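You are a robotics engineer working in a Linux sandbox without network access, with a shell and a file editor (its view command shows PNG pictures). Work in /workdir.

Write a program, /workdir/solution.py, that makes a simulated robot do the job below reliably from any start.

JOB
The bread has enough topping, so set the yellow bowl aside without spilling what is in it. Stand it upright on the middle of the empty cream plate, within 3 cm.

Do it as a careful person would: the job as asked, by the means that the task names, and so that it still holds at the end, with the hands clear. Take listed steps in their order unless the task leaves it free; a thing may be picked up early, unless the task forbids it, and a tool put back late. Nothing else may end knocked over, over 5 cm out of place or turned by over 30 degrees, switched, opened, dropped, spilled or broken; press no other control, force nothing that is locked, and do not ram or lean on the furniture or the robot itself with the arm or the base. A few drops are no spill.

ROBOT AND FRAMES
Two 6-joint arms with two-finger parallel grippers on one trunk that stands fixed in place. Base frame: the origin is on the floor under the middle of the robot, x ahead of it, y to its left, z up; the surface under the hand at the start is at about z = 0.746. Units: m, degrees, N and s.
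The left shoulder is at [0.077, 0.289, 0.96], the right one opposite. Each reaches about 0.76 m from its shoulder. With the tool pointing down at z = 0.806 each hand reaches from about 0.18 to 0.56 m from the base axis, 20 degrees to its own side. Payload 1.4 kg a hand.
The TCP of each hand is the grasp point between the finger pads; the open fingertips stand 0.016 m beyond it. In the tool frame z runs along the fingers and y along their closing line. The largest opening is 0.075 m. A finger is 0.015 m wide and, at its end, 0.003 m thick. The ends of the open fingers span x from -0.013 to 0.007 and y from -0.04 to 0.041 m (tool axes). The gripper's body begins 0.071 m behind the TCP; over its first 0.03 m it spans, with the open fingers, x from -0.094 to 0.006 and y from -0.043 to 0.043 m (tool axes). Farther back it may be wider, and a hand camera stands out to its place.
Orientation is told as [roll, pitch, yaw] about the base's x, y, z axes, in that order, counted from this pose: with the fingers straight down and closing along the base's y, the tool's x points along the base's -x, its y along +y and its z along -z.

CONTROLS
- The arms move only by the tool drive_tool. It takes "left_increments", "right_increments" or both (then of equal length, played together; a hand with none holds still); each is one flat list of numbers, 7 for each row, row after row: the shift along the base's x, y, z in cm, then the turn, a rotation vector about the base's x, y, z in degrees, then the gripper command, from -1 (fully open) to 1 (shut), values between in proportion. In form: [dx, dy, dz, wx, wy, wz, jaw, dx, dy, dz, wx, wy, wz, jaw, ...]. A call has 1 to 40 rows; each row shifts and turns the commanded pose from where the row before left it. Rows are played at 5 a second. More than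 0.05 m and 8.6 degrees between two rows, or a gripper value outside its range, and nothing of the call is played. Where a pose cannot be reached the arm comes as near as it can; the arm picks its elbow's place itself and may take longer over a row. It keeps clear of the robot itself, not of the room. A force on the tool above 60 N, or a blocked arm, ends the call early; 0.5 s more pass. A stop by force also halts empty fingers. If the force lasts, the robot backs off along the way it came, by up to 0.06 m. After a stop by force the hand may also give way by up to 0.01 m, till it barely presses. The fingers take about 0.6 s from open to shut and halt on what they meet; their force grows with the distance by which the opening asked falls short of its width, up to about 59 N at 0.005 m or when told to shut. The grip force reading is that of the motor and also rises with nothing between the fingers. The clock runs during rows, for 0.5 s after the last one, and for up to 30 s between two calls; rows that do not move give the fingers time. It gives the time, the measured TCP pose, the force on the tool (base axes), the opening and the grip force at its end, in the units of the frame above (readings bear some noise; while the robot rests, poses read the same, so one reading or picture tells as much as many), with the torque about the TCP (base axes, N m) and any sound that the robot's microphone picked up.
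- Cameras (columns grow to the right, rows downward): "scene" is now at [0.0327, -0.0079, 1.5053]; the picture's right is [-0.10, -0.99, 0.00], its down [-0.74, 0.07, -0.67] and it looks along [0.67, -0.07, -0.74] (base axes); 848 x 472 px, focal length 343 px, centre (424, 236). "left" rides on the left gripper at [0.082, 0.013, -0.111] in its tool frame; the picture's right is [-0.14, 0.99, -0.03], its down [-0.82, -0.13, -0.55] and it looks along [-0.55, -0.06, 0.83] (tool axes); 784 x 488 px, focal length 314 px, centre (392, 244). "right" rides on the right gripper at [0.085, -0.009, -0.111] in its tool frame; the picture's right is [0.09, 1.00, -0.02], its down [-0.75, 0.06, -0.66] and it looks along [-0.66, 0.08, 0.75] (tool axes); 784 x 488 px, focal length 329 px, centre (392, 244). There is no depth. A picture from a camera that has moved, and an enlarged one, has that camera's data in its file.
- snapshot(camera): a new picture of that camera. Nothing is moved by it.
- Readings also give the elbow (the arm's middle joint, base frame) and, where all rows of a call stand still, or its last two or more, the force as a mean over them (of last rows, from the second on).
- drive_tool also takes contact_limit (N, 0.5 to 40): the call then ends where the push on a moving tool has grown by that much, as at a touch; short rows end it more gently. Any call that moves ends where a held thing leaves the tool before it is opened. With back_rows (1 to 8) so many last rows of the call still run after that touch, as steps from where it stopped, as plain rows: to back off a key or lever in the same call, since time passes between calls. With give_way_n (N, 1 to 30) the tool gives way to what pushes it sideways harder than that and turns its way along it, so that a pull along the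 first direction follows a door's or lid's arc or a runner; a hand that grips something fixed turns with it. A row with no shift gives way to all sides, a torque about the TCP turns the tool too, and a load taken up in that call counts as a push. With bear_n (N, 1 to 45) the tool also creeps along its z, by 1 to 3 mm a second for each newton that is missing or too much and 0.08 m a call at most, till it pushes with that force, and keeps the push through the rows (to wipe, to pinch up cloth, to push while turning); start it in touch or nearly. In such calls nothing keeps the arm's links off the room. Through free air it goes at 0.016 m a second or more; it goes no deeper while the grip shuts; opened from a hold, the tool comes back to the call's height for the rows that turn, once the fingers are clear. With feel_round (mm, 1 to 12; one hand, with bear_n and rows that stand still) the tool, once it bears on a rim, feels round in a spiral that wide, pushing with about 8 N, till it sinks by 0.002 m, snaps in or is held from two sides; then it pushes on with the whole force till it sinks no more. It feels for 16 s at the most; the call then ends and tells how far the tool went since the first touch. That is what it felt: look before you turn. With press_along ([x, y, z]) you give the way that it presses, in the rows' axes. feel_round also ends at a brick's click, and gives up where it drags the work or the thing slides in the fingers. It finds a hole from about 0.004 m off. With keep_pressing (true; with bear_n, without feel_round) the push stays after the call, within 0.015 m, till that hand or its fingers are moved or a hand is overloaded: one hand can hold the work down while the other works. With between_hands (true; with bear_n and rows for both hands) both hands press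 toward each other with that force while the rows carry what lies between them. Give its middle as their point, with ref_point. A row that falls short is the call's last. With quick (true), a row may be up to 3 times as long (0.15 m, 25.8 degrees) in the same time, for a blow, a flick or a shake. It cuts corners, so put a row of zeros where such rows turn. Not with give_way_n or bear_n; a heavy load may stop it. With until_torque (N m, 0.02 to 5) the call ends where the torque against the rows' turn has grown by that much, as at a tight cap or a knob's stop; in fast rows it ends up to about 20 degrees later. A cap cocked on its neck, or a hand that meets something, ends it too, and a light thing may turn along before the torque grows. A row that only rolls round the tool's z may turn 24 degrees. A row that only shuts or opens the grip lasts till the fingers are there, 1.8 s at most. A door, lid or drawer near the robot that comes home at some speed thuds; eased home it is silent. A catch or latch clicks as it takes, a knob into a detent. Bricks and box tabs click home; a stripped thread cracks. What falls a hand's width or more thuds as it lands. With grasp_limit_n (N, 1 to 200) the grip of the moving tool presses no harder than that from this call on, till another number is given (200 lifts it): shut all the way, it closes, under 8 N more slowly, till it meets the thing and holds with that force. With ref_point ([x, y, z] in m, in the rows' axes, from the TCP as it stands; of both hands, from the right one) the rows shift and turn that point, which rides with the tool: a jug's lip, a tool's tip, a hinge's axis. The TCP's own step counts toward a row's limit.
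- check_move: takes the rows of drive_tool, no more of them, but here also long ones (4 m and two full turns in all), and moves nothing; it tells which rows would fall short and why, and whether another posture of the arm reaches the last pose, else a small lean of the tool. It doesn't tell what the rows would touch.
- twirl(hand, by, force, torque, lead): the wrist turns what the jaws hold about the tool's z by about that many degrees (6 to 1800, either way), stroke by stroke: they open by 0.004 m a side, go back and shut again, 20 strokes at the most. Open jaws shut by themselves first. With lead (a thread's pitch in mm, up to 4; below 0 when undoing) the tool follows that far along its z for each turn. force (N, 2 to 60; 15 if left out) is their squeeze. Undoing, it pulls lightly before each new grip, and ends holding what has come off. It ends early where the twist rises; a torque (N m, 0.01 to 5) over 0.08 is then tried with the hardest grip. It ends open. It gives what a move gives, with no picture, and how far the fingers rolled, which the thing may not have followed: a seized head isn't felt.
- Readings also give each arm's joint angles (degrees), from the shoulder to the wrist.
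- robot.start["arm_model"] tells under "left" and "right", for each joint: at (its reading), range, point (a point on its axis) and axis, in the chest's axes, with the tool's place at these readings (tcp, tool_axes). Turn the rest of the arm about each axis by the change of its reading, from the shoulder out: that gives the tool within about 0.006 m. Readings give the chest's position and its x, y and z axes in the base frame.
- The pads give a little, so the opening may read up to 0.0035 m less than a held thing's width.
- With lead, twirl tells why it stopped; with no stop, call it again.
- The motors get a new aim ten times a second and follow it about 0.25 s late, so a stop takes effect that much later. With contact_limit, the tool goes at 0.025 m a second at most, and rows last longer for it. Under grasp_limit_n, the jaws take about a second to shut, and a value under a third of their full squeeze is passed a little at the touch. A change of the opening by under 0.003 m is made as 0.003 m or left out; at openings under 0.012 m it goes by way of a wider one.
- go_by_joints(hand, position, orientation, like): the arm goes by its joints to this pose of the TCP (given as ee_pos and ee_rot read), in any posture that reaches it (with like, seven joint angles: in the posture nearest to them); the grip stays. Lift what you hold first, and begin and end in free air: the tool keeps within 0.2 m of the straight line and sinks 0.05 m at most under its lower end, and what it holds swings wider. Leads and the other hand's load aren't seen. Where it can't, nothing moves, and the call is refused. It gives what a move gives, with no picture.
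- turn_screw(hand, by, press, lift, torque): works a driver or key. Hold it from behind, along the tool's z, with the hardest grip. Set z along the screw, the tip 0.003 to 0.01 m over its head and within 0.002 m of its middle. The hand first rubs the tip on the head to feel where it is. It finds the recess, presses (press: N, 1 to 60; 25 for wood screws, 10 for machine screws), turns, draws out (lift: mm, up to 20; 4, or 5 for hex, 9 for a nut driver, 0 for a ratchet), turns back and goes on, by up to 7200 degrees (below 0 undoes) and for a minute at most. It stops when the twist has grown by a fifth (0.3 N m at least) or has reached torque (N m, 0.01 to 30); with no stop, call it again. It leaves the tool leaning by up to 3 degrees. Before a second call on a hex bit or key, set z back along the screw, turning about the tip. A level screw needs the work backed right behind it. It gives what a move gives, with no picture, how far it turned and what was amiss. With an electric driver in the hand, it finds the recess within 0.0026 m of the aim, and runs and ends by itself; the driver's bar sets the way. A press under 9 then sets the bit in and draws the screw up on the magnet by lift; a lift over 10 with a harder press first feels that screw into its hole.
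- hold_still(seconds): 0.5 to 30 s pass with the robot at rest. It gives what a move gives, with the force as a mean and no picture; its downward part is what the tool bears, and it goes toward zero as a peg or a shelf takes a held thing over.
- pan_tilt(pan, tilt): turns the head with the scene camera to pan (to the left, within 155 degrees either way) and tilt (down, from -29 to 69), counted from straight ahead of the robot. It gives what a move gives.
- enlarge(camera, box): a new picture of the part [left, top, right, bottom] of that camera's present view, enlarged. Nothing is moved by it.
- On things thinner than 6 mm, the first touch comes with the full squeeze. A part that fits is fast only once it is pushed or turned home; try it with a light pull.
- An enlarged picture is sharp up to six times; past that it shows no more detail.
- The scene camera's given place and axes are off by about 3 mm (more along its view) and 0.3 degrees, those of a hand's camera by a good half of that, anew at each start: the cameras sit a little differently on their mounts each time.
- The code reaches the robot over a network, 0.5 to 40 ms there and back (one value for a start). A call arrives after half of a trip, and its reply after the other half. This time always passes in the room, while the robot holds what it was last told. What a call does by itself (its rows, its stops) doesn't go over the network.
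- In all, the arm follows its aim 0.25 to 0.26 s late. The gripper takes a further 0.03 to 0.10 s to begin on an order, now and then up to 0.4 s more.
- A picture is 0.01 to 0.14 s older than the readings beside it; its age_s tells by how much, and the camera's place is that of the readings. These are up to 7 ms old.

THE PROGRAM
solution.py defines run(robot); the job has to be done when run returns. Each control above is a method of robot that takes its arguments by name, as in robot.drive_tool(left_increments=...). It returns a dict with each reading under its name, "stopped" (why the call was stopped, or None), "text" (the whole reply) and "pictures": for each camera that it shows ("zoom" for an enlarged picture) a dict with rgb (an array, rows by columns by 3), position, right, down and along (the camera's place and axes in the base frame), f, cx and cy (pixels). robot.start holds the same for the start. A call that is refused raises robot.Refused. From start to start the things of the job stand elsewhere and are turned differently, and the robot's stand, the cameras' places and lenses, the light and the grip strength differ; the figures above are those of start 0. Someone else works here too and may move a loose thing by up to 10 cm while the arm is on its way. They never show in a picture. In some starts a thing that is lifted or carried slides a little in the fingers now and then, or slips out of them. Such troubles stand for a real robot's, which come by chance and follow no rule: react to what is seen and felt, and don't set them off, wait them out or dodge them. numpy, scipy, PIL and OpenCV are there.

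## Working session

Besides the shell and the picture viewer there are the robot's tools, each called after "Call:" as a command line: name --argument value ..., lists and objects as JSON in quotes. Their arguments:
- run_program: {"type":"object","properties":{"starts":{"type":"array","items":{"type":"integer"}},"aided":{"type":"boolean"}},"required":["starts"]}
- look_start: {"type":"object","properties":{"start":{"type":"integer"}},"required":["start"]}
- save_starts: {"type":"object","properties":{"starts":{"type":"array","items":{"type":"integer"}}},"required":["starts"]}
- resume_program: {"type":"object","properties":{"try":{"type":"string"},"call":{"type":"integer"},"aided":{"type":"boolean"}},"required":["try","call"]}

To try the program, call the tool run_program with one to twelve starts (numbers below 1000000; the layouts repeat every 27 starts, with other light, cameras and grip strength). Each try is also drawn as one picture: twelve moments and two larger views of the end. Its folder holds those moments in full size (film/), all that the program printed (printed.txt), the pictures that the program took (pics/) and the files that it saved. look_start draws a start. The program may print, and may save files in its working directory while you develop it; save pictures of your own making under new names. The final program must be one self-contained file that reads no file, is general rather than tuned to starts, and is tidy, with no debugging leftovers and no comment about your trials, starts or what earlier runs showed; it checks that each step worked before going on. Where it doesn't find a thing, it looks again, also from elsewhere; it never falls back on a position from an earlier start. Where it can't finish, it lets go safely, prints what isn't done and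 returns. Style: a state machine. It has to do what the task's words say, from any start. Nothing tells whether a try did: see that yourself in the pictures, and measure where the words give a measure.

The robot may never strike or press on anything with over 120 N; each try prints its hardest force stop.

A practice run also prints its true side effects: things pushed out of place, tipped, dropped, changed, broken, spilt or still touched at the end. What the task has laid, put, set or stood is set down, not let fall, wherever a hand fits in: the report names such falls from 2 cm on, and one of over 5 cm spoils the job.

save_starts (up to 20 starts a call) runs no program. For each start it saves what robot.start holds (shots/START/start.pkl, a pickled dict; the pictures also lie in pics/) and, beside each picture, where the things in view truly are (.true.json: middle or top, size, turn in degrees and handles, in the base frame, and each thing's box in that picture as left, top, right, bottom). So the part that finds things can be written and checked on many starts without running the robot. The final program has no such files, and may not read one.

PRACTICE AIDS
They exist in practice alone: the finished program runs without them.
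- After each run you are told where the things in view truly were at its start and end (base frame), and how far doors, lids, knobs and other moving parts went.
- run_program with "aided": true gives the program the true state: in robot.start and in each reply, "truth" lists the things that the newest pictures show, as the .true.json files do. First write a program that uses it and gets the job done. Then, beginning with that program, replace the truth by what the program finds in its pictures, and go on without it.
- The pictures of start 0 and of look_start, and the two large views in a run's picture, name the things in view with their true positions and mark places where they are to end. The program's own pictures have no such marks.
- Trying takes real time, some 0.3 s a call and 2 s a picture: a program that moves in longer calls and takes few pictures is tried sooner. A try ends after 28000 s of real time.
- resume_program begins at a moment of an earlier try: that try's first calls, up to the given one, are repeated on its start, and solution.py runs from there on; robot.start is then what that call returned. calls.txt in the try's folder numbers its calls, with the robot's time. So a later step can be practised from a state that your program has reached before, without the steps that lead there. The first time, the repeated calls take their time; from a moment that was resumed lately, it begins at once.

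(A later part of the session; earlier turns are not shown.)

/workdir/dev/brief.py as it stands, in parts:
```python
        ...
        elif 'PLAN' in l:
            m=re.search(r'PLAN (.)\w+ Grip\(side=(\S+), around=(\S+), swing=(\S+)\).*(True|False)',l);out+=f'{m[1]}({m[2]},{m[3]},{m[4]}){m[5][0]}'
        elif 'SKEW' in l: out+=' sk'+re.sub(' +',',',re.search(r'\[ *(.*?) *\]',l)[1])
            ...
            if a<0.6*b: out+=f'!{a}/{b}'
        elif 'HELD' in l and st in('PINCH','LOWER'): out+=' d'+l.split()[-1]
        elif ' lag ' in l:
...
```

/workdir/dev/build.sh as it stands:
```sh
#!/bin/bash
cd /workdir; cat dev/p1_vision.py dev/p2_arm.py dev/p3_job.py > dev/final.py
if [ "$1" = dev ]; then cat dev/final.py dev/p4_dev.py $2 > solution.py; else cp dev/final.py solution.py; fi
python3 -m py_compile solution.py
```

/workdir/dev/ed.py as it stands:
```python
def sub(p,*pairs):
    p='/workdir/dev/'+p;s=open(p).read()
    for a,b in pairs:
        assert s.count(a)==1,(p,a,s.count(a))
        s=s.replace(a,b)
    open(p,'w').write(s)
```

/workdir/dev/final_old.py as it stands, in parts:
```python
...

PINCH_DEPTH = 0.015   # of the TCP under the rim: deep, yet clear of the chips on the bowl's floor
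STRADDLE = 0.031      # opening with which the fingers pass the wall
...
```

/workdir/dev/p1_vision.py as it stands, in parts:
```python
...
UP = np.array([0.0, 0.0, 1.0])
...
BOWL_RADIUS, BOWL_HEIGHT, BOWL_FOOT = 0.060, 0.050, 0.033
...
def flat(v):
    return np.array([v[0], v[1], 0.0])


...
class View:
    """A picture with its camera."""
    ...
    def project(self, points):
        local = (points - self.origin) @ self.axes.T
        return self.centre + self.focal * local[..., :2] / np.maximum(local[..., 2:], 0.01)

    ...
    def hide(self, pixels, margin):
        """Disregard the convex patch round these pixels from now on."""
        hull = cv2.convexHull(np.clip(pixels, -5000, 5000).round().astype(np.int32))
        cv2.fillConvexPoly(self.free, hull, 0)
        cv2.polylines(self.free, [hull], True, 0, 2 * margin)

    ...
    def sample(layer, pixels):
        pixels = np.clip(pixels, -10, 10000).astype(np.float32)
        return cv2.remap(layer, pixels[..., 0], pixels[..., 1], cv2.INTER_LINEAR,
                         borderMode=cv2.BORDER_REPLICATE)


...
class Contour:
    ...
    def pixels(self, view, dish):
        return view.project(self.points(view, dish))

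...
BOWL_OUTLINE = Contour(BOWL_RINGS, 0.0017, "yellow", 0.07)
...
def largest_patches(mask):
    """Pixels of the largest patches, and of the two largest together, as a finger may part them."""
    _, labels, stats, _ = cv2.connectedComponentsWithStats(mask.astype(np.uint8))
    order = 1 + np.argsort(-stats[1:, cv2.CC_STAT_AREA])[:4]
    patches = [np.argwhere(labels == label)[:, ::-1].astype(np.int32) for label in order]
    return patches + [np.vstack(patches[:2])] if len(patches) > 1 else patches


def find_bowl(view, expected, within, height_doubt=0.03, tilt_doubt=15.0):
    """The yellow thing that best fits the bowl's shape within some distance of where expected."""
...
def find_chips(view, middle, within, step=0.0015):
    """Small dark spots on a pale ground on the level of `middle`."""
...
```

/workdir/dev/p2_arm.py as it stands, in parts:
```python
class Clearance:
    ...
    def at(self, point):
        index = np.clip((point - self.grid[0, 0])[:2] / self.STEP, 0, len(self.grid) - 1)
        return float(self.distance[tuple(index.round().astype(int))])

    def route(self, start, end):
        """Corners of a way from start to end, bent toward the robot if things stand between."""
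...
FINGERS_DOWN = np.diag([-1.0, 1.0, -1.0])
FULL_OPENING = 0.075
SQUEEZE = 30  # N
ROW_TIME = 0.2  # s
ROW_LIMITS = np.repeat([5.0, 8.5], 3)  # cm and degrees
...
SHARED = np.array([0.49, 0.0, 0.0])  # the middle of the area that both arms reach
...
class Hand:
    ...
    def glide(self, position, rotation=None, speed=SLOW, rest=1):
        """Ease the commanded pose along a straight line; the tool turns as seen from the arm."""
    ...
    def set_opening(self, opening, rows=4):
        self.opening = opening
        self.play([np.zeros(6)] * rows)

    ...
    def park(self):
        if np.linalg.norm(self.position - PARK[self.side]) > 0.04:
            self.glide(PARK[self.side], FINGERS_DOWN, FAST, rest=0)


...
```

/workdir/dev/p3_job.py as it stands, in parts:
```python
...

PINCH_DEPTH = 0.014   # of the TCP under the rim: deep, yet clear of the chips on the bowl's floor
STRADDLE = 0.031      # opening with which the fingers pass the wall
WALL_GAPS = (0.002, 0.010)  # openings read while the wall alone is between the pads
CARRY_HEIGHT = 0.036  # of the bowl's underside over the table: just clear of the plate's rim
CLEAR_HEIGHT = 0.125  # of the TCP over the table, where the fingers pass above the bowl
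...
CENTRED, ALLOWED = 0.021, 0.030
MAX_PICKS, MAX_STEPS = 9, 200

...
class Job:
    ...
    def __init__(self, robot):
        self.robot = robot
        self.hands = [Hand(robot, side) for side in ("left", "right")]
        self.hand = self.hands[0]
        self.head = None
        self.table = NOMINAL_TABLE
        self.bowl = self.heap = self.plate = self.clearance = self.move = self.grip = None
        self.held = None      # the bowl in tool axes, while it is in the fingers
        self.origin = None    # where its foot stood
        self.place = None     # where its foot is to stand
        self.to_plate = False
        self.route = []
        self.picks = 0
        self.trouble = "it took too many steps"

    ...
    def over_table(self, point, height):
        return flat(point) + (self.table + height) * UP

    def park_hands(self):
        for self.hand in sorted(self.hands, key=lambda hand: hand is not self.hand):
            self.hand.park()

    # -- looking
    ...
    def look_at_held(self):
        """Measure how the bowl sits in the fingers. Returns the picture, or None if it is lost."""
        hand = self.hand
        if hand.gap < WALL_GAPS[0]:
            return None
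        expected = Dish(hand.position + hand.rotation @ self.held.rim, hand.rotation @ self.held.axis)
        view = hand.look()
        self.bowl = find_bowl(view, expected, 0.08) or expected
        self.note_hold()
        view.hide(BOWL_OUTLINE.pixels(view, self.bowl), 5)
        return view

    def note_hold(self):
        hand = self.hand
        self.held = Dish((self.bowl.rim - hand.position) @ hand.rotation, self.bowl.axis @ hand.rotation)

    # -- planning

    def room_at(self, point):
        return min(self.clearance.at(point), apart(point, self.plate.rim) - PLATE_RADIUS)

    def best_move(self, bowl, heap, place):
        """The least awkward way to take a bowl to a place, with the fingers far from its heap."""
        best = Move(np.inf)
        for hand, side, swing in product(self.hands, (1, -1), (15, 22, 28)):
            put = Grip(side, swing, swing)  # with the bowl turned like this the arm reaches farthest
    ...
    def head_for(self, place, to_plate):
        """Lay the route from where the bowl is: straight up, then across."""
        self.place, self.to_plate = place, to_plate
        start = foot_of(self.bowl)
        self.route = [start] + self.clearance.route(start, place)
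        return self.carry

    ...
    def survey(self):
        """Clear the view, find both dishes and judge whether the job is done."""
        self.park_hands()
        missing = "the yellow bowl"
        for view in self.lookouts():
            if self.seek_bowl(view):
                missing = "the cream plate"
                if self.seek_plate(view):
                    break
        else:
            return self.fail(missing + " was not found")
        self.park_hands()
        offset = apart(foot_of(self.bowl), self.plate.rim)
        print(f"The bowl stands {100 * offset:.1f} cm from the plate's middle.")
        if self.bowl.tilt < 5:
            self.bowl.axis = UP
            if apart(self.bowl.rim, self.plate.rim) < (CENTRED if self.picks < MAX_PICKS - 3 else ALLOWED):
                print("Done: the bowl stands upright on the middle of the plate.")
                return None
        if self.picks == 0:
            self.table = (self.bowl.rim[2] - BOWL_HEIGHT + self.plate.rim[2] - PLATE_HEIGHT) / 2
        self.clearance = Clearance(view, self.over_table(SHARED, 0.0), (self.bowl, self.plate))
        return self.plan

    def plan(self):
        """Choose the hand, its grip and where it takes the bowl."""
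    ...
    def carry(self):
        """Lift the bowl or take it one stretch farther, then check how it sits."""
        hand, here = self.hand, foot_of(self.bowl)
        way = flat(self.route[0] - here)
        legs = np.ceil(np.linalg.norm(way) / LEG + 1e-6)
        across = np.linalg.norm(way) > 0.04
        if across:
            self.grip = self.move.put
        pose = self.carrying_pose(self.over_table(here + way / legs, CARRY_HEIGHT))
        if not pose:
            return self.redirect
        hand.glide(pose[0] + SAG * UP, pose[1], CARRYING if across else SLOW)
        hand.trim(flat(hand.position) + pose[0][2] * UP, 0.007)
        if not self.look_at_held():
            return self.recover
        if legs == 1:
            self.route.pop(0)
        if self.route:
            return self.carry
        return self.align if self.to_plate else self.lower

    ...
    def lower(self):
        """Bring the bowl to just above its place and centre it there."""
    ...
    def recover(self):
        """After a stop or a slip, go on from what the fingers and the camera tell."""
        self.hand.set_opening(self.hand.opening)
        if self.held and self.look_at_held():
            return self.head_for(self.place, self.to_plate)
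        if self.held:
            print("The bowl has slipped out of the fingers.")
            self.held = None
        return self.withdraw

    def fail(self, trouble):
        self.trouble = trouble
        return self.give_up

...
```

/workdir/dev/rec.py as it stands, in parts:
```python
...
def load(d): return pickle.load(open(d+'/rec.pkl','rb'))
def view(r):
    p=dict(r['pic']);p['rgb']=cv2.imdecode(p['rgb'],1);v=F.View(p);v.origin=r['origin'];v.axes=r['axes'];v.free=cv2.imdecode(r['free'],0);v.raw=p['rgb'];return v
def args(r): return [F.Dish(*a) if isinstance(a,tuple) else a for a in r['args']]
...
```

View /tmp/m.png

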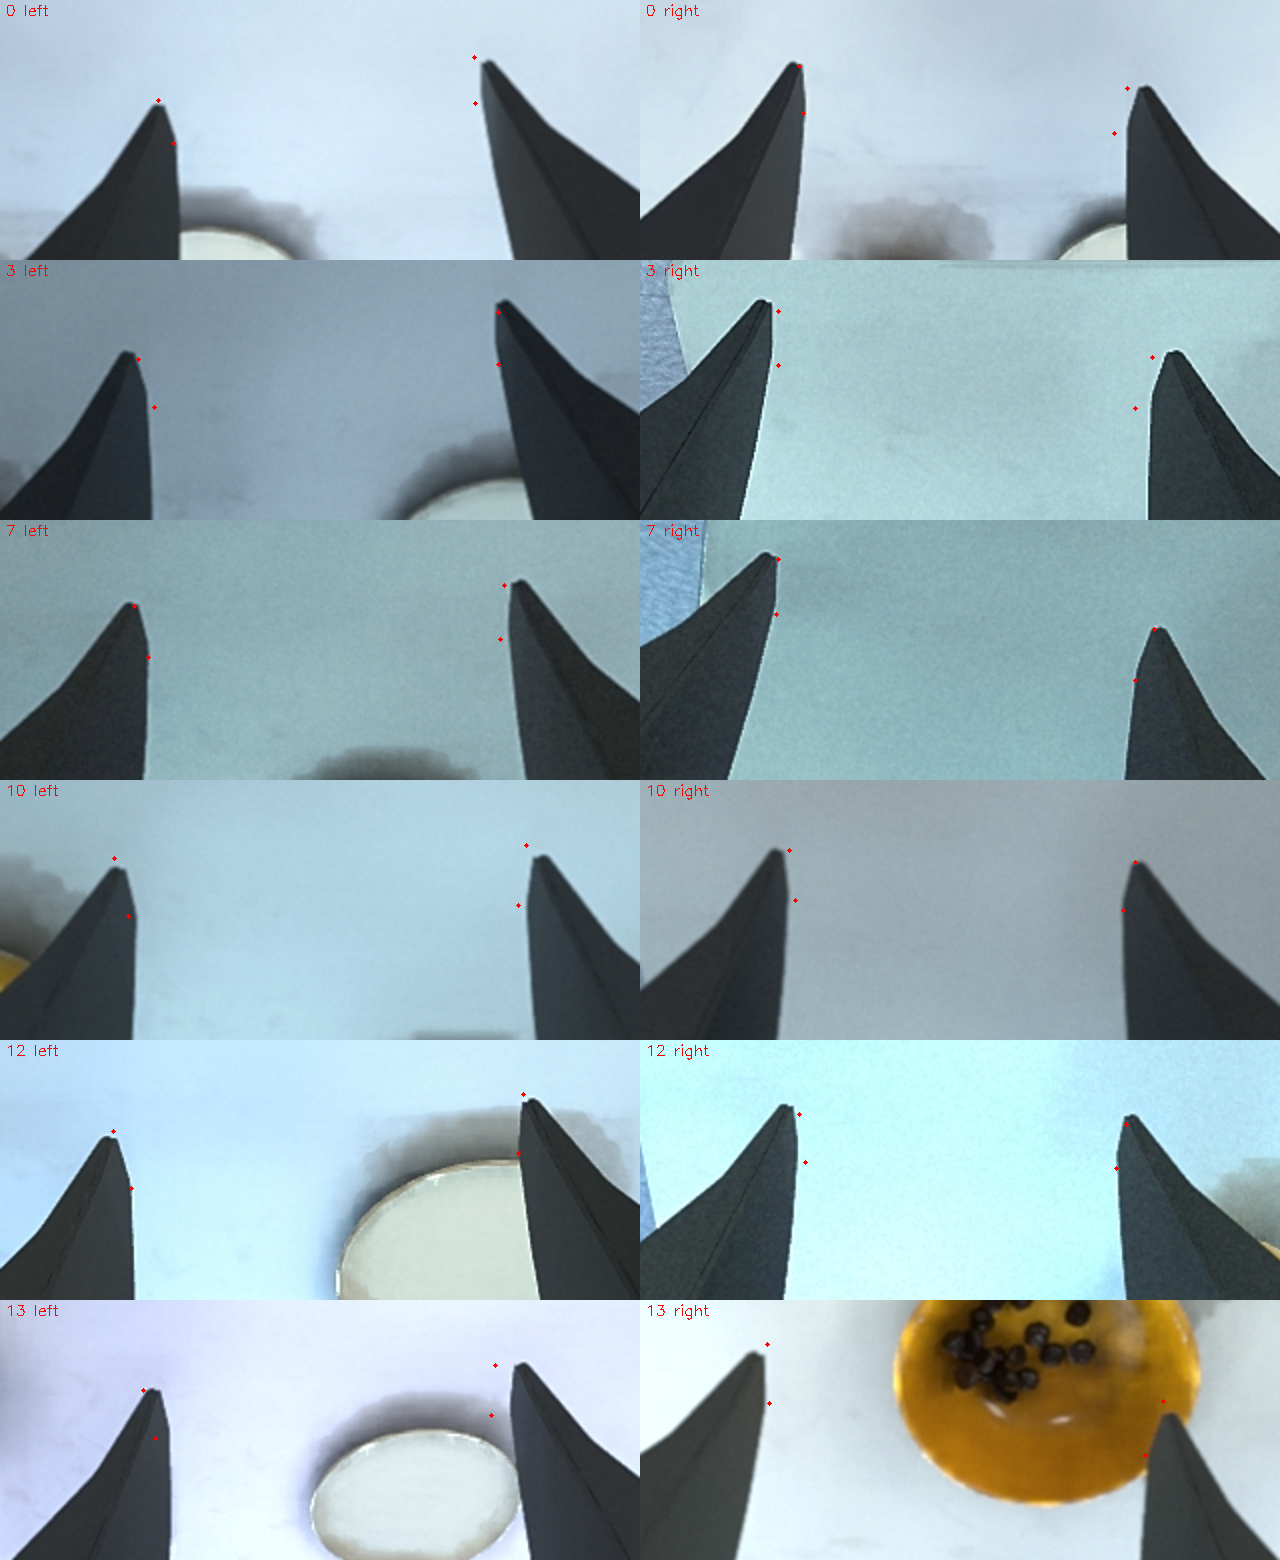

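```bash
cd /workdir && cat dev/rec.py | head -20; cat > dev/evalcal.py <<'EOF'
import sys,glob,os,json,re;sys.path.insert(0,'/workdir/dev')
from rec import *
from PIL import Image
def pic(f):
    j=json.load(open(f[:-4]+'.json'));j['rgb']=np.array(Image.open(f).convert('RGB'));return j
TIP=np.array([-0.008,0.0018,0.016])
def cam_err(view,tips):
    across=[]
    for pixel in view.project(tips):
        light=view.sample(view.rgb,pixel+np.mgrid[-20:21,-20:21].T).max(axis=2)
        finger=F.largest_patches(light<=(light.min()+light.max())/2)[0]
        top=finger[finger[:,1]<=finger[:,1].min()+1].mean(axis=0)
        ray=view.ray(pixel-20+top);across.append(np.eye(3)-np.outer(ray,ray))
    A=np.vstack(across);b=np.hstack([a@(t-view.origin) for a,t in zip(across,tips)])
    x,res=np.linalg.lstsq(A,b,rcond=None)[:2]
    return x,np.sqrt(res[0])
import pickle
S={n:pickle.load(open(f'/workdir/shots/{n}/start.pkl','rb')) for n in range(14)}
E={}
for n,s in S.items():
    for side in('left','right'):
        v=F.View(s['pictures'][side]);p=np.array(s[side+'_ee_pos']);R=F.Rotation.from_euler('xyz',s[side+'_ee_rot'],degrees=True).as_matrix()@F.FINGERS_DOWN
        t=TIP+[0,0.0375,0];x,res=cam_err(v,p+np.array([t,t*[1,-1,1]])@R.T);E[n,side]=x@R
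        print(n,side,(v.axes@x*1000).round(1),round(res*1000,2),end=' | ')
    print()
A=np.array(list(E.values()))*1000;print('tool mean',A.mean(0).round(1),'sd',A.std(0).round(1))
rows=[]
for d in sorted(glob.glob('/workdir/runs/02[4567]*')):
    n=int(d.split('start')[1])
    if n>13: continue
    for r in load(d):
        if r['fn']=='find_bowl' and r['state']=='pinch':
            b=F.find_bowl(view(r),*args(r)[:4])
            if not b: continue
            rim,ax=(b.rim-r['tcp'])@r['R'],b.axis@r['R'];o=[]
            for q in(rim,rim+E[n,r['cam']]): o+=[1000*q@ax,1000*np.linalg.norm(q-ax*(q@ax))]
            rows.append([n,r['gap']*1000,np.degrees(np.arcsin(abs(ax[1]))),*o])
rows=np.array(rows);np.set_printoptions(suppress=True,precision=1);print(rows[np.argsort(rows[:,1])]);print(rows.std(0),np.corrcoef(rows.T)[1]*100)
EOF
python3 dev/evalcal.py
```

```text
import sys,pickle,importlib;sys.path.insert(0,'/workdir/dev')
import numpy as np,cv2
import final as F
from PIL import Image
def load(d): return pickle.load(open(d+'/rec.pkl','rb'))
def view(r):
    p=dict(r['pic']);p['rgb']=cv2.imdecode(p['rgb'],1);v=F.View(p);v.origin=r['origin'];v.axes=r['axes'];v.free=cv2.imdecode(r['free'],0);v.raw=p['rgb'];return v
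def args(r): return [F.Dish(*a) if isinstance(a,tuple) else a for a in r['args']]
def draw(v,items,text=''):
    im=v.raw.copy()
    cs,_=cv2.findContours(v.free,cv2.RETR_LIST,cv2.CHAIN_APPROX_NONE);cv2.drawContours(im,cs,-1,(0,255,255),1)
    for rings,d,col in items:
        if d is not None:
            for p in np.vstack([c.pixels(v,d) for c in rings]): cv2.circle(im,tuple(int(x) for x in p.round()),1,col,-1)
    cv2.putText(im,text,(5,20),0,0.6,(255,0,255),2);return im
def sheet(ims,cols=2,scale=1,fn='/tmp/m.png'):
    w,h=max(i.shape[1] for i in ims),max(i.shape[0] for i in ims)
    M=Image.new('RGB',(w*cols,h*((len(ims)+cols-1)//cols)))
    for i,im in enumerate(ims): M.paste(Image.fromarray(im),(w*(i%cols),h*(i//cols)))
    M.resize((int(M.width*scale),int(M.height*scale)),Image.LANCZOS).save(fn)
0 left [0.1 9.1 6.7] 0.19 | 0 right [-2.7  7.4 13.1] 0.53 | 
1 left [ 3.6  8.5 12.5] 0.88 | 1 right [-1.8  7.1 11.9] 0.2 | 
2 left [ 0.5  7.8 10. ] 0.37 | 2 right [ 0.5  8.6 12.3] 0.13 | 
3 left [ 2.   8.5 11. ] 0.73 | 3 right [-1.1  8.1 16.3] 0.81 | 
4 left [ 0.2  7.2 10. ] 0.77 | 4 right [-2.   5.4 15.3] 0.4 | 
5 left [-1.3  9.   6.8] 0.2 | 5 right [-0.4  7.3 10.8] 0.51 | 
6 left [0.6 9.  7.9] 0.54 | 6 right [-1.6  8.7 11.2] 0.11 | 
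7 left [ 0.1  7.9 11. ] 0.5 | 7 right [-1.5  7.7  9.6] 0.88 | 
8 left [-0.6  5.5 14.1] 0.41 | 8 right [-0.4  8.4  7.6] 0.41 | 
9 left [0.7 7.1 9.2] 0.13 | 9 right [-1.7  7.7 15.1] 1.27 | 
10 left [-1.3  6.7  7. ] 0.17 | 10 right [0.3 7.5 9.9] 0.29 | 
11 left [0.4 8.4 9.6] 0.15 | 11 right [-1.8  6.4 10.8] 0.79 | 
12 left [0.4 6.7 7.6] 0.24 | 12 right [-0.7  8.8 11.8] 0.5 | 
13 left [-3.1  8.2  9.2] 0.31 | 13 right [ 1.4  7.7 -0.1] 0.34 | 
tool mean [-12.4  -0.3   3.5] sd [2.  1.4 2.7]
[[ 5.   4.3 11.6 17.3 54.3 17.4 58.1]
 [ 0.   4.4 11.7 16.  56.7 16.2 58.1]
 [ 7.   4.6 11.3 15.  54.3 14.4 58.7]
 [12.   4.6 13.2 16.5 54.8 17.8 56.7]
 [ 3.   4.7 12.  18.6 54.9 14.6 58.7]
 [ 2.   4.8 12.8 16.7 55.4 16.4 57.9]
 [10.   4.8 13.4 17.2 54.3 20.7 57.1]
 [ 6.   4.9 13.  17.5 55.8 18.9 57. ]
 [13.   4.9 12.3 15.1 59.  15.3 57.4]
 [13.   5.1 12.6 16.4 58.9 16.5 57.3]
 [ 1.   5.1 11.9 18.  52.3 16.9 56.9]
 [ 3.   5.1 14.8 18.4 55.1 19.6 57.5]
 [ 2.   5.3 11.6 16.4 55.3 15.6 56.8]
 [ 2.   5.3 11.7 16.8 54.7 15.9 56.2]
 [11.   5.6 14.8 20.9 51.9 25.2 52.5]
 [ 9.   5.8 12.  15.8 53.5 13.5 57.4]
 [ 8.   6.1 12.3 21.  54.3 17.5 55.8]
 [ 9.   6.1 12.5 19.8 52.9 20.1 55. ]
 [ 7.   6.2 13.7 19.6 54.1 20.1 54.5]
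 [12.   6.3 11.4 17.7 52.8 17.  55.8]
 [ 7.   6.4 11.4 18.6 52.5 18.4 55. ]
 [ 5.   7.  16.3 22.  53.6 24.2 52.9]
 [ 7.   7.1 12.6 21.3 51.2 21.1 53.5]]
[3.9 0.8 1.2 2.  1.9 2.9 1.7] [ 19.5 100.   28.   72.9 -57.   49.4 -82.1]
```

```bash
cd /workdir && python3 - <<'EOF'
import sys;sys.path.insert(0,'dev')
from ed import sub
sub('p3_job.py',
("PINCH_DEPTH = 0.014 ","PINCH_DEPTH = 0.015 "),
("STRADDLE = 0.031 ","LEAST_DEPTH = 0.007   # a hold that has slid to less than this is taken anew\nSTRADDLE = 0.031 "),
("MAX_PICKS, MAX_STEPS = 9, 200","MAX_PICKS, MAX_STOPS, MAX_STEPS = 10, 8, 220"),
("        self.picks = 0\n","        self.picks = self.stops = 0\n"),
("self.clearance = self.move = self.grip = None\n","self.move = self.grip = None\n        self.clearance = self.first_clearance = None\n"),
('''        for self.hand in sorted(self.hands, key=lambda hand: hand is not self.hand):
            self.hand.park()
''','''        """Take both hands aside, the working one first."""
        for hand in sorted(self.hands, key=lambda hand: hand is not self.hand):
            self.hand = hand
            hand.park()
'''),
('''        view.hide(BOWL_OUTLINE.pixels(view, self.bowl), 5)
        return view
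''','''        view.hide(BOWL_OUTLINE.pixels(view, self.bowl), 5)
        return view if self.hold_depth() > -FINGERTIP else None
'''),
('''    # -- planning
''','''    def hold_depth(self):
        return self.held.rim @ self.held.axis

    def spilled_chips(self, view):
        """How many chip-like spots lie where the table was bare at first."""
        spots = find_chips(view, self.over_table(SHARED, 0.0), 0.35) if self.first_clearance else []
        return sum(self.first_clearance.at(spot) > 0.02 for spot in spots)

    # -- planning
'''),
('''                print("Done: the bowl stands upright on the middle of the plate.")
                return None
''','''                spilled = self.spilled_chips(view)
                print(f"The bowl is in place, but {spilled} of its chips seem to be spilled." if spilled else
                      "Done: the bowl stands upright on the middle of the plate, and no spill is seen.")
                return None
'''),
('''(self.bowl, self.plate))
        return self.plan''','''(self.bowl, self.plate))
        self.first_clearance = self.first_clearance or self.clearance
        return self.plan'''),
('''        way = flat(self.route[0] - here)
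''','''        if self.hold_depth() < LEAST_DEPTH and self.room_at(here) > BOWL_RADIUS:
            print("The bowl has slid in the fingers; it is set down for a new hold.")
            self.place = here
            return self.lower
        way = flat(self.route[0] - here)
'''),
('''        self.hand.set_opening(self.hand.opening)
        if self.held and self.look_at_held():
            return self.head_for(self.place, self.to_plate)
        if self.held:
            print("The bowl has slipped out of the fingers.")
            self.held = None
        return self.withdraw
''','''        self.stops += 1
        if self.stops > MAX_STOPS:
            return self.fail("the moves were interrupted again and again")
        self.hand.set_opening(self.hand.opening)
        if self.held and self.look_at_held():
            return self.head_for(self.place, self.to_plate)
        if self.held:
            print("The bowl has slipped out of the fingers.")
            self.held = None
        return self.withdraw
'''))
sub('p2_arm.py',("FULL_OPENING = 0.075\n","FULL_OPENING = 0.075\nFINGERTIP = 0.016  # beyond the TCP\n"))
sub('brief.py',(r"swing=(\S+)\).*",r"swing=(\S+)\) put (\d+).*"),("{m[4]}){m[5][0]}","{m[4]})>{m[5]}{m[6][0]}"),("st in('PINCH','LOWER'): out+=' d'+l.split()[-1]","st in('PINCH','LOWER','CARRY'): out+='d'+l.split()[-1].split('.')[0]"))
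EOF
dev/build.sh dev
```

```text
(no output)
```

Call:
run_program --starts '[10,37,38,39,40,54,55,56,58,59,60,61]' --aided true

```text
start 10: the program ran to its end; ended at 65 s after 53 calls; force stops 0; side effects: none; picture: runs/028_start10/film.png
truly, at the start (base frame, m): yellow bowl middle [0.54, -0.081, 0.772], turned -166.0 degrees; plate middle [0.677, 0.199, 0.756], turned -104.0 degrees; chocolate chip middle [0.513, -0.059, 0.769], turned -101.0 degrees; chocolate chip middle [0.522, -0.063, 0.766], turned -10.0 degrees; chocolate chip middle [0.544, -0.052, 0.757], turned -126.0 degrees; chocolate chip middle [0.551, -0.061, 0.757], turned -101.0 degrees; chocolate chip middle [0.536, -0.089, 0.756], turned -170.0 degrees; chocolate chip middle [0.569, -0.07, 0.757], turned -109.0 degrees; chocolate chip middle [0.545, -0.099, 0.756], turned 135.0 degrees
truly, at the end (base frame, m): yellow bowl middle [0.686, 0.195, 0.782], turned -99.0 degrees; plate middle [0.677, 0.199, 0.756], turned -104.0 degrees
The bowl stands 31.1 cm from the plate's middle.
The bowl stands 1.2 cm from the plate's middle.
Done: the bowl stands upright on the middle of the plate, and no spill is seen.

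start 37: the program ran to its end; ended at 111 s after 89 calls; force stops 0; side effects: none; picture: runs/028_start37/film.png
truly, at the start (base frame, m): yellow bowl middle [0.54, -0.081, 0.772], turned -166.0 degrees; plate middle [0.677, 0.199, 0.756], turned -104.0 degrees; chocolate chip middle [0.521, -0.047, 0.764], turned 157.0 degrees; chocolate chip middle [0.513, -0.059, 0.769], turned -101.0 degrees; chocolate chip middle [0.522, -0.063, 0.766], turned -10.0 degrees; chocolate chip middle [0.544, -0.052, 0.757], turned -126.0 degrees; chocolate chip middle [0.551, -0.061, 0.757], turned -101.0 degrees; chocolate chip middle [0.54, -0.077, 0.756], turned 105.0 degrees; chocolate chip middle [0.536, -0.089, 0.756], turned -170.0 degrees; chocolate chip middle [0.569, -0.07, 0.757], turned -109.0 degrees; chocolate chip middle [0.558, -0.086, 0.756], turned -166.0 degrees; chocolate chip middle [0.545, -0.099, 0.756], turned 135.0 degrees
truly, at the end (base frame, m): yellow bowl middle [0.679, 0.204, 0.782], turned 61.0 degrees; plate middle [0.677, 0.199, 0.756], turned -104.0 degrees
The bowl stands 31.0 cm from the plate's middle.
The bowl stands 30.9 cm from the plate's middle.
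The bowl stands 1.0 cm from the plate's middle.
Done: the bowl stands upright on the middle of the plate, and no spill is seen.

start 38: the program ran to its end; ended at 56 s after 47 calls; force stops 0; side effects: none; picture: runs/028_start38/film.png
truly, at the start (base frame, m): yellow bowl middle [0.515, -0.135, 0.783], turned 15.0 degrees; plate middle [0.531, 0.13, 0.768], turned -71.0 degrees; chocolate chip middle [0.519, -0.127, 0.768], turned 12.0 degrees; chocolate chip middle [0.515, -0.139, 0.768], turned -73.0 degrees; chocolate chip middle [0.505, -0.155, 0.768], turned 80.0 degrees; chocolate chip middle [0.536, -0.129, 0.768], turned -23.0 degrees; chocolate chip middle [0.528, -0.142, 0.768], turned 73.0 degrees; chocolate chip middle [0.54, -0.139, 0.771], turned -99.0 degrees; chocolate chip middle [0.548, -0.134, 0.768], turned 84.0 degrees; chocolate chip middle [0.512, -0.164, 0.768], turned 55.0 degrees; chocolate chip middle [0.534, -0.153, 0.777], turned 172.0 degrees; chocolate chip middle [0.523, -0.162, 0.768], turned -80.0 degrees; chocolate chip middle [0.543, -0.156, 0.781], turned 80.0 degrees; chocolate chip middle [0.531, -0.161, 0.772], turned 87.0 degrees; chocolate chip middle [0.545, -0.147, 0.768], turned -64.0 degrees; chocolate chip middle [0.535, -0.168, 0.775], turned -21.0 degrees
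truly, at the end (base frame, m): yellow bowl middle [0.532, 0.133, 0.794], turned 61.0 degrees; plate middle [0.533, 0.132, 0.768], turned -71.0 degrees
The bowl stands 26.5 cm from the plate's middle.
The bowl stands 0.2 cm from the plate's middle.
Done: the bowl stands upright on the middle of the plate, and no spill is seen.

start 39: the program ran to its end; ended at 99 s after 86 calls; force stops 0; side effects: none; picture: runs/028_start39/film.png
truly, at the start (base frame, m): yellow bowl middle [0.507, -0.279, 0.785], turned 9.0 degrees; plate middle [0.532, 0.157, 0.769], turned 163.0 degrees; chocolate chip middle [0.5, -0.307, 0.77], turned 48.0 degrees; chocolate chip middle [0.512, -0.307, 0.769], turned -87.0 degrees; chocolate chip middle [0.523, -0.315, 0.776], turned -28.0 degrees; chocolate chip middle [0.519, -0.307, 0.773], turned 80.0 degrees; chocolate chip middle [0.523, -0.299, 0.779], turned 165.0 degrees; chocolate chip middle [0.532, -0.303, 0.782], turned 73.0 degrees; chocolate chip middle [0.519, -0.287, 0.769], turned 67.0 degrees; chocolate chip middle [0.535, -0.295, 0.769], turned -71.0 degrees; chocolate chip middle [0.531, -0.286, 0.772], turned -106.0 degrees; chocolate chip middle [0.528, -0.276, 0.769], turned -30.0 degrees; chocolate chip middle [0.54, -0.282, 0.77], turned 77.0 degrees
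truly, at the end (base frame, m): yellow bowl middle [0.537, 0.156, 0.795], turned 64.0 degrees; plate middle [0.538, 0.155, 0.769], turned 163.0 degrees; pink bowl middle [0.613, 0.575, 0.785], turned -65.0 degrees; chocolate chip middle [0.53, 0.184, 0.78], turned 137.0 degrees; chocolate chip middle [0.522, 0.173, 0.78], turned -5.0 degrees; chocolate chip middle [0.54, 0.181, 0.779], turned -81.0 degrees
The bowl stands 43.4 cm from the plate's middle.
The bowl stands 25.7 cm from the plate's middle.
The bowl stands 0.1 cm from the plate's middle.
Done: the bowl stands upright on the middle of the plate, and no spill is seen.

start 40: the program ran to its end; ended at 59 s after 50 calls; force stops 0; side effects: none; picture: runs/028_start40/film.png
truly, at the start (base frame, m): yellow bowl middle [0.437, -0.121, 0.769], turned -6.0 degrees; plate middle [0.587, 0.194, 0.754], turned 48.0 degrees; chocolate chip middle [0.439, -0.103, 0.753], turned -65.0 degrees; chocolate chip middle [0.421, -0.11, 0.753], turned -6.0 degrees; chocolate chip middle [0.443, -0.115, 0.753], turned -10.0 degrees; chocolate chip middle [0.435, -0.124, 0.753], turned -95.0 degrees; chocolate chip middle [0.458, -0.123, 0.754], turned -45.0 degrees; chocolate chip middle [0.42, -0.135, 0.754], turned 59.0 degrees; chocolate chip middle [0.446, -0.132, 0.753], turned 52.0 degrees; chocolate chip middle [0.443, -0.159, 0.761], turned -43.0 degrees; chocolate chip middle [0.458, -0.133, 0.756], turned -120.0 degrees; chocolate chip middle [0.467, -0.132, 0.754], turned 63.0 degrees; chocolate chip middle [0.447, -0.144, 0.763], turned 150.0 degrees; chocolate chip middle [0.423, -0.146, 0.754], turned 34.0 degrees; chocolate chip middle [0.448, -0.14, 0.753], turned -46.0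 degrees; chocolate chip middle [0.454, -0.15, 0.767], turned 58.0 degrees
truly, at the end (base frame, m): yellow bowl middle [0.583, 0.19, 0.779], turned 35.0 degrees; plate middle [0.587, 0.194, 0.754], turned 48.0 degrees; pink bowl middle [0.578, 0.685, 0.769], turned -109.0 degrees
The bowl stands 34.7 cm from the plate's middle.
The bowl stands 0.3 cm from the plate's middle.
Done: the bowl stands upright on the middle of the plate, and no spill is seen.

start 54: the program ran to its end; ended at 69 s after 50 calls; force stops 0; side effects: none; picture: runs/028_start54/film.png
truly, at the start (base frame, m): yellow bowl middle [0.645, -0.184, 0.771], turned 133.0 degrees; plate middle [0.603, 0.014, 0.756], turned -97.0 degrees; chocolate chip middle [0.645, -0.17, 0.755], turned -169.0 degrees; chocolate chip middle [0.651, -0.15, 0.769], turned -162.0 degrees; chocolate chip middle [0.65, -0.202, 0.755], turned 133.0 degrees; chocolate chip middle [0.652, -0.16, 0.765], turned -70.0 degrees; chocolate chip middle [0.649, -0.182, 0.755], turned 45.0 degrees; chocolate chip middle [0.65, -0.148, 0.759], turned -46.0 degrees; chocolate chip middle [0.669, -0.204, 0.756], turned -170.0 degrees; chocolate chip middle [0.668, -0.184, 0.756], turned -162.0 degrees; chocolate chip middle [0.672, -0.174, 0.756], turned 173.0 degrees
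truly, at the end (base frame, m): yellow bowl middle [0.603, 0.017, 0.781], turned 111.0 degrees; plate middle [0.603, 0.014, 0.756], turned -97.0 degrees
The bowl stands 20.0 cm from the plate's middle.
The bowl stands 0.3 cm from the plate's middle.
Done: the bowl stands upright on the middle of the plate, and no spill is seen.

start 55: the program ran to its end; ended at 60 s after 52 calls; force stops 0; side effects: none; picture: runs/028_start55/film.png
truly, at the start (base frame, m): yellow bowl middle [0.433, -0.141, 0.776], turned -28.0 degrees; plate middle [0.545, 0.195, 0.761], turned 9.0 degrees; chocolate chip middle [0.424, -0.179, 0.768], turned -65.0 degrees; chocolate chip middle [0.438, -0.175, 0.774], turned 36.0 degrees; chocolate chip middle [0.426, -0.171, 0.765], turned 43.0 degrees; chocolate chip middle [0.434, -0.167, 0.77], turned 128.0 degrees; chocolate chip middle [0.419, -0.166, 0.761], turned -124.0 degrees; chocolate chip middle [0.41, -0.16, 0.761], turned 11.0 degrees; chocolate chip middle [0.445, -0.171, 0.761], turned -108.0 degrees; chocolate chip middle [0.436, -0.163, 0.76], turned -69.0 degrees; chocolate chip middle [0.411, -0.148, 0.761], turned 37.0 degrees; chocolate chip middle [0.448, -0.161, 0.764], turned -143.0 degrees; chocolate chip middle [0.437, -0.155, 0.761], turned 30.0 degrees; chocolate chip middle [0.423, -0.125, 0.761], turned -28.0 degrees; chocolate chip middle [0.457, -0.163, 0.761], turned 40.0 degrees; chocolate chip middle [0.441, -0.125, 0.761], turned -88.0 degrees
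truly, at the end (base frame, m): yellow bowl middle [0.557, 0.197, 0.787], turned 16.0 degrees; plate middle [0.545, 0.195, 0.761], turned 9.0 degrees; pink bowl middle [0.568, 0.655, 0.776], turned -69.0 degrees; chocolate chip middle [0.538, 0.201, 0.771], turned 16.0 degrees; chocolate chip middle [0.551, 0.214, 0.771], turned -42.0 degrees; chocolate chip middle [0.529, 0.185, 0.772], turned 76.0 degrees; chocolate chip middle [0.56, 0.205, 0.771], turned 14.0 degrees; chocolate chip middle [0.541, 0.181, 0.772], turned 76.0 degrees; chocolate chip middle [0.556, 0.192, 0.771], turned -71.0 degrees
The bowl stands 35.4 cm from the plate's middle.
The bowl stands 1.5 cm from the plate's middle.
Done: the bowl stands upright on the middle of the plate, and no spill is seen.

start 56: the program ran to its end; ended at 111 s after 89 calls; force stops 0; side effects: none; picture: runs/028_start56/film.png
truly, at the start (base frame, m): yellow bowl middle [0.523, -0.219, 0.766], turned -74.0 degrees; plate middle [0.571, 0.198, 0.751], turned 83.0 degrees; chocolate chip middle [0.502, -0.246, 0.764], turned -10.0 degrees; chocolate chip middle [0.506, -0.237, 0.76], turned 82.0 degrees; chocolate chip middle [0.52, -0.243, 0.753], turned 171.0 degrees; chocolate chip middle [0.516, -0.232, 0.751], turned -16.0 degrees; chocolate chip middle [0.529, -0.24, 0.751], turned -113.0 degrees; chocolate chip middle [0.519, -0.219, 0.751], turned -163.0 degrees; chocolate chip middle [0.531, -0.223, 0.75], turned -78.0 degrees; chocolate chip middle [0.512, -0.19, 0.752], turned -18.0 degrees; chocolate chip middle [0.528, -0.201, 0.75], turned -74.0 degrees; chocolate chip middle [0.541, -0.214, 0.751], turned -134.0 degrees
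truly, at the end (base frame, m): yellow bowl middle [0.575, 0.195, 0.777], turned 13.0 degrees; plate middle [0.571, 0.198, 0.751], turned 83.0 degrees
The bowl stands 41.9 cm from the plate's middle.
The bowl stands 31.6 cm from the plate's middle.
The bowl stands 0.8 cm from the plate's middle.
Done: the bowl stands upright on the middle of the plate, and no spill is seen.

start 58: the program ran to its end; ended at 108 s after 92 calls; force stops 0; side effects: none; picture: runs/028_start58/film.png
truly, at the start (base frame, m): yellow bowl middle [0.476, -0.155, 0.776], turned -175.0 degrees; plate middle [0.624, 0.153, 0.76], turned 164.0 degrees; chocolate chip middle [0.462, -0.119, 0.767], turned 148.0 degrees; chocolate chip middle [0.453, -0.13, 0.773], turned -110.0 degrees; chocolate chip middle [0.45, -0.129, 0.763], turned 6.0 degrees; chocolate chip middle [0.461, -0.135, 0.77], turned -18.0 degrees; chocolate chip middle [0.473, -0.127, 0.76], turned 90.0 degrees; chocolate chip middle [0.484, -0.127, 0.761], turned -135.0 degrees; chocolate chip middle [0.461, -0.139, 0.76], turned 145.0 degrees; chocolate chip middle [0.464, -0.146, 0.76], turned -117.0 degrees; chocolate chip middle [0.49, -0.138, 0.76], turned -110.0 degrees; chocolate chip middle [0.477, -0.151, 0.76], turned 97.0 degrees; chocolate chip middle [0.506, -0.149, 0.761], turned -118.0 degrees; chocolate chip middle [0.478, -0.173, 0.76], turned 126.0 degrees; chocolate chip middle [0.471, -0.162, 0.76], turned -178.0 degrees; chocolate chip middle [0.493, -0.163, 0.76], turned -175.0 degrees
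truly, at the end (base frame, m): yellow bowl middle [0.625, 0.157, 0.786], turned 51.0 degrees; plate middle [0.624, 0.153, 0.76], turned 164.0 degrees; pink bowl middle [0.526, 0.651, 0.776], turned -91.0 degrees
The bowl stands 34.1 cm from the plate's middle.
The bowl stands 30.8 cm from the plate's middle.
The bowl stands 0.8 cm from the plate's middle.
Done: the bowl stands upright on the middle of the plate, and no spill is seen.

start 59: the program ran to its end; ended at 109 s after 88 calls; force stops 0; side effects: none; picture: runs/028_start59/film.png
truly, at the start (base frame, m): yellow bowl middle [0.516, -0.127, 0.777], turned 135.0 degrees; plate middle [0.529, 0.233, 0.762], turned 14.0 degrees; chocolate chip middle [0.503, -0.14, 0.762], turned 76.0 degrees; chocolate chip middle [0.521, -0.093, 0.775], turned -160.0 degrees; chocolate chip middle [0.499, -0.099, 0.762], turned -156.0 degrees; chocolate chip middle [0.519, -0.091, 0.765], turned -44.0 degrees; chocolate chip middle [0.512, -0.095, 0.762], turned 56.0 degrees; chocolate chip middle [0.521, -0.146, 0.762], turned 135.0 degrees; chocolate chip middle [0.507, -0.104, 0.765], turned 21.0 degrees; chocolate chip middle [0.522, -0.103, 0.771], turned -69.0 degrees; chocolate chip middle [0.507, -0.128, 0.762], turned 132.0 degrees; chocolate chip middle [0.535, -0.094, 0.769], turned 98.0 degrees; chocolate chip middle [0.519, -0.105, 0.762], turned 95.0 degrees; chocolate chip middle [0.54, -0.147, 0.763], turned -168.0 degrees; chocolate chip middle [0.515, -0.113, 0.762], turned -167.0 degrees; chocolate chip middle [0.52, -0.126, 0.762], turned 47.0 degrees
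truly, at the end (base frame, m): yellow bowl middle [0.539, 0.229, 0.788], turned 31.0 degrees; plate middle [0.529, 0.233, 0.762], turned 14.0 degrees; chocolate chip middle [0.528, 0.249, 0.772], turned -43.0 degrees; chocolate chip middle [0.52, 0.23, 0.772], turned 20.0 degrees; chocolate chip middle [0.539, 0.243, 0.772], turned 20.0 degrees; chocolate chip middle [0.547, 0.253, 0.772], turned -48.0 degrees; chocolate chip middle [0.516, 0.212, 0.773], turned 90.0 degrees; chocolate chip middle [0.538, 0.227, 0.772], turned -73.0 degrees; chocolate chip middle [0.547, 0.235, 0.772], turned 95.0 degrees; chocolate chip middle [0.527, 0.213, 0.773], turned 77.0 degrees; chocolate chip middle [0.553, 0.242, 0.772], turned -93.0 degrees; chocolate chip middle [0.548, 0.225, 0.774], turned 171.0 degrees; chocolate chip middle [0.565, 0.245, 0.772], turned 81.0 degrees; chocolate chip middle [0.555, 0.232, 0.772], turned -23.0 degrees; chocolate chip middle [0.532, 0.203, 0.772], turned 73.0 degrees; chocolate chip middle [0.547, 0.216, 0.772], turned 109.0 degrees
The bowl stands 36.0 cm from the plate's middle.
The bowl stands 30.2 cm from the plate's middle.
The bowl stands 1.3 cm from the plate's middle.
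Done: the bowl stands upright on the middle of the plate, and no spill is seen.

start 60: the program ran to its end; ended at 65 s after 50 calls; force stops 0; side effects: none; picture: runs/028_start60/film.png
truly, at the start (base frame, m): yellow bowl middle [0.535, -0.277, 0.772], turned 151.0 degrees; plate middle [0.599, 0.022, 0.757], turned -177.0 degrees; chocolate chip middle [0.526, -0.292, 0.757], turned 92.0 degrees; chocolate chip middle [0.545, -0.293, 0.756], turned 151.0 degrees
truly, at the end (base frame, m): yellow bowl middle [0.598, 0.014, 0.782], turned 86.0 degrees; plate middle [0.599, 0.022, 0.757], turned -177.0 degrees
The bowl stands 30.4 cm from the plate's middle.
The bowl stands 1.0 cm from the plate's middle.
Done: the bowl stands upright on the middle of the plate, and no spill is seen.

start 61: the program ran to its end; ended at 115 s after 90 calls; force stops 0; side effects: none; picture: runs/028_start61/film.png
truly, at the start (base frame, m): yellow bowl middle [0.524, -0.278, 0.773], turned -135.0 degrees; plate middle [0.638, 0.091, 0.758], turned 76.0 degrees; chocolate chip middle [0.537, -0.29, 0.758], turned 166.0 degrees
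truly, at the end (base frame, m): yellow bowl middle [0.639, 0.088, 0.784], turned 85.0 degrees; plate middle [0.638, 0.091, 0.758], turned 76.0 degrees; pink bowl middle [0.608, 0.584, 0.773], turned -76.0 degrees
The bowl stands 38.5 cm from the plate's middle.
The bowl stands 26.4 cm from the plate's middle.
The bowl stands 0.5 cm from the plate's middle.
Done: the bowl stands upright on the middle of the plate, and no spill is seen.
```

```bash
cd /workdir && python3 dev/brief.py '028*'; grep -h "PLAN " runs/028_start{10,37,56,58}/log.txt
```

```text
028_start10
   l(-1,60,28)>28T sk-0.4,-3.2,1. PIN z773t2d19 z798t2d19 z803t1d19 z807t2d20 z812t2d19 ALI z812t2 LOW z802t3d19 td9:[4,-1,13] WIT z782t0
028_start37
   r(1,90,22)>0F sk1.1,0.8,-0.3 PIN z772t0!5/11d14 z804t2d15 z806t2d15 LOW z788t2d14 td8:[2,2,11] WIT z772t0
   l(1,90,22)>22T sk-2.,-2.3,0.3 PIN z772t1!6/12d16 z803t3d17 z803t4d17 z814t4d18 z813t4d17 ALI z813t4 LOW z801t3d17 td8:[3,-2,12] WIT z782t0
028_start38
   r(-1,45,28)>28T sk1.,-0.9,-0.3 PIN z784t2!4/14d16 z816t2d16 z823t1d16 z820t2d16 ALI z820t2 LOW z803t1d15 td7:[2,2,12] WIT z794t0
028_start39
   r(-1,30,15)>30F sk1.1,-0.8,-0.1 PIN z785t1!4/14d15 z811t2!0/14d13 z817t1d13 z819t1d13 LOW z796t0d12 td8:[7,6,12] WIT z785t0
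   l(1,15,15)>15T sk-0.3,0.5,0.2 PIN z785t1!6/14d12 z816t2d14 z816t1d13 z819t1d14 ALI z819t1 LOW z811t1d14 td8:[5,-2,11] WIT z795t0
028_start40
   l(-1,15,15)>15T sk1.8,-4.1,0.4 PIN z769t1!7/14d14 z800t3d15 z799t1d15 z801t1d14 z811t0d14 ALI z811t0 LOW z796t0d14 td8:[5,-1,11] WIT z779t0
028_start54
   r(1,60,22)>22T sk-0.8,-0.4,0.2 PIN z772t2d19 z799t2d19 z797t2d20 z807t2d19 ALI z807t2 LOW z789t2d19 td6:[2,1,10] WIT z781t0
028_start55
   l(-1,15,15)>15T sk-2.9,2.,0.3 PIN z777t2!5/14d14 z803t2d15 z806t1d15 z809t1d15 z817t0d15 ALI z817t0 LOW z803t0d15 td9:[6,0,12] WIT z787t0
028_start56
   r(-1,120,15)>90F sk-0.1,-1.4,0.3 PIN z767t2d21 z806t2d21 z797t1!2/14d20 z800t1d21 LOW z780t0d20 td7:[2,3,10] WIT z766t0
   l(-1,15,15)>15T sk-0.8,-0.9,0.4 PIN z767t2!2/14d14 z792t2d15 z796t4d14 z800t1d14 z809t0d14 ALI z809t0 LOW z793t1d14 td9:[5,-3,12] WIT z777t0
028_start58
   r(1,105,15)>0F sk0.3,3.1,0.5 PIN z776t1!6/14d18 z804t2d19 z803t5d18 LOW z782t5d18 td6:[9,9,12] WIT z776t0!6/13
   l(1,75,15)>15T sk-1.5,-1.,0.2 PIN z776t1d15 z803t3d17 z807t3d17 z817t2d17 z817t2d17 ALI z817t2 LOW z802t2d16 td8:[3,-4,11] WIT z786t0
028_start59
   r(1,75,15)>0F sk0.3,1.7,0.3 PIN z778t1!5/14d15 z806t1d16 z805t3d15 LOW z788t3d15 td7:[7,4,12] WIT z777t0
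   l(1,75,15)>15T sk-0.7,-1.1,-0. PIN z778t1d13 z807t2d14 z814t2d14 z815t2d14 z816t2d14 ALI z816t2 LOW z809t2d14 td10:[8,-2,12] WIT z788t0
028_start60
   r(1,105,22)>22T sk-1.2,-0.3,0.4 PIN z772t1!0/13d14 z804t2d15 z800t0!2/13d11 z813t1d10 z812t1d11 ALI z812t1 LOW z797t1d10 td7:[4,-1,12] WIT z782t0
028_start61
   r(1,120,15)>0F sk0.9,0.5,-0.2 PIN z773t0d16 z805t1!0/14d15 z806t3d15 z807t3d15 LOW z785t2d14 td8:[10,6,13] WIT z773t0
   l(1,75,15)>15T sk-0.8,-1.1,-0. PIN z774t2!5/14d17 z804t2d19 z806t2d18 z820t1d19 ALI z820t1 LOW z804t2d18 td9:[3,-4,11] WIT z784t0
   PLAN left Grip(side=-1, around=60, swing=28) put 28 place [683, 204, 750] True table 0.7405 heap [-23, 6, 0]
   PLAN right Grip(side=1, around=90, swing=22) put 0 place [475, -45, 753] False table 0.7532 heap [-23, 5, 0]
   PLAN left Grip(side=1, around=90, swing=22) put 22 place [675, 204, 758] True table 0.7478 heap [-6, 18, 0]
   PLAN right Grip(side=-1, around=120, swing=15) put 90 place [430, -90, 743] False table 0.7428 heap [-19, -19, 0]
   PLAN left Grip(side=-1, around=15, swing=15) put 15 place [570, 196, 753] True table 0.7434 heap [9, -22, 0]
   PLAN right Grip(side=1, around=105, swing=15) put 0 place [430, -90, 750] False table 0.7504 heap [-23, 15, 0]
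   PLAN left Grip(side=1, around=75, swing=15) put 15 place [623, 156, 765] True table 0.755 heap [6, 14, 0]
```

```bash
cd /workdir && python3 - <<'EOF'
import sys;sys.path.insert(0,'dev')
from ed import sub
sub('p3_job.py',("CARRY_HEIGHT = 0.036","CARRY_HEIGHT = 0.035"))
EOF
cat > dev/hook_paths.py <<'EOF'

_X={645:0,433:1,523:2,564:3,476:4,516:5,535:6,524:7,557:8,576:9,540:10,515:11,507:12,437:13}
def _hook(job,spy):
    n=[0];plan=job.plan;lower=job.lower;carry=job.carry;seek=job.seek_bowl;done={}
    x=[t['centre'][0] for t in spy.start['truth'] if t['name']=='yellow bowl'][0]
    kind,arg=_SC[_X[round(x*1000)]];print('SCENARIO',kind,arg)
    def once(k): 
        r=k not in done;done[k]=1;return r
    def p():
        if kind=='bowl' and once('b'): job.bowl.rim=job.bowl.rim+flat(arg)
        if kind=='plate' and 'p' not in done:
            job.plate.rim=job.plate.rim+flat(arg);r=plan()
            if job.to_plate: once('p')
            return r
        return plan()
    def l():
        if kind=='off' and job.to_plate and once('o'): job.place=job.place+flat(arg);job.hand.glide(job.hand.aim+flat(arg))
        return lower()
    def c():
        n[0]+=1;h=job.hand
        if kind=='drop' and n[0]==arg: h.set_opening(0.02,2);h.glide(h.aim+0.012*UP);h.set_opening(0.0)
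        if kind=='quit' and n[0]==arg: return job.fail('test')
        return carry()
    def s(view): return None if kind=='blind' and view.camera=='scene' else seek(view)
    job.plan=p;job.lower=l;job.carry=c;job.seek_bowl=s
EOF
cat dev/hook_paths.py > /tmp/h.py; cat >> /tmp/h.py <<'EOF'
_SC={1:('bowl',(0.07,0.07)),13:('bowl',(0.02,-0.02)),8:('plate',(-0.07,0.07)),11:('plate',(0.0,-0.1)),0:('plate',(-0.035,0.02)),
     6:('off',(-0.055,0.0)),5:('off',(0.0,0.07)),10:('drop',3),4:('blind',0),9:('quit',3)}
EOF
dev/build.sh dev /tmp/h.py
```

```text
(no output)
```

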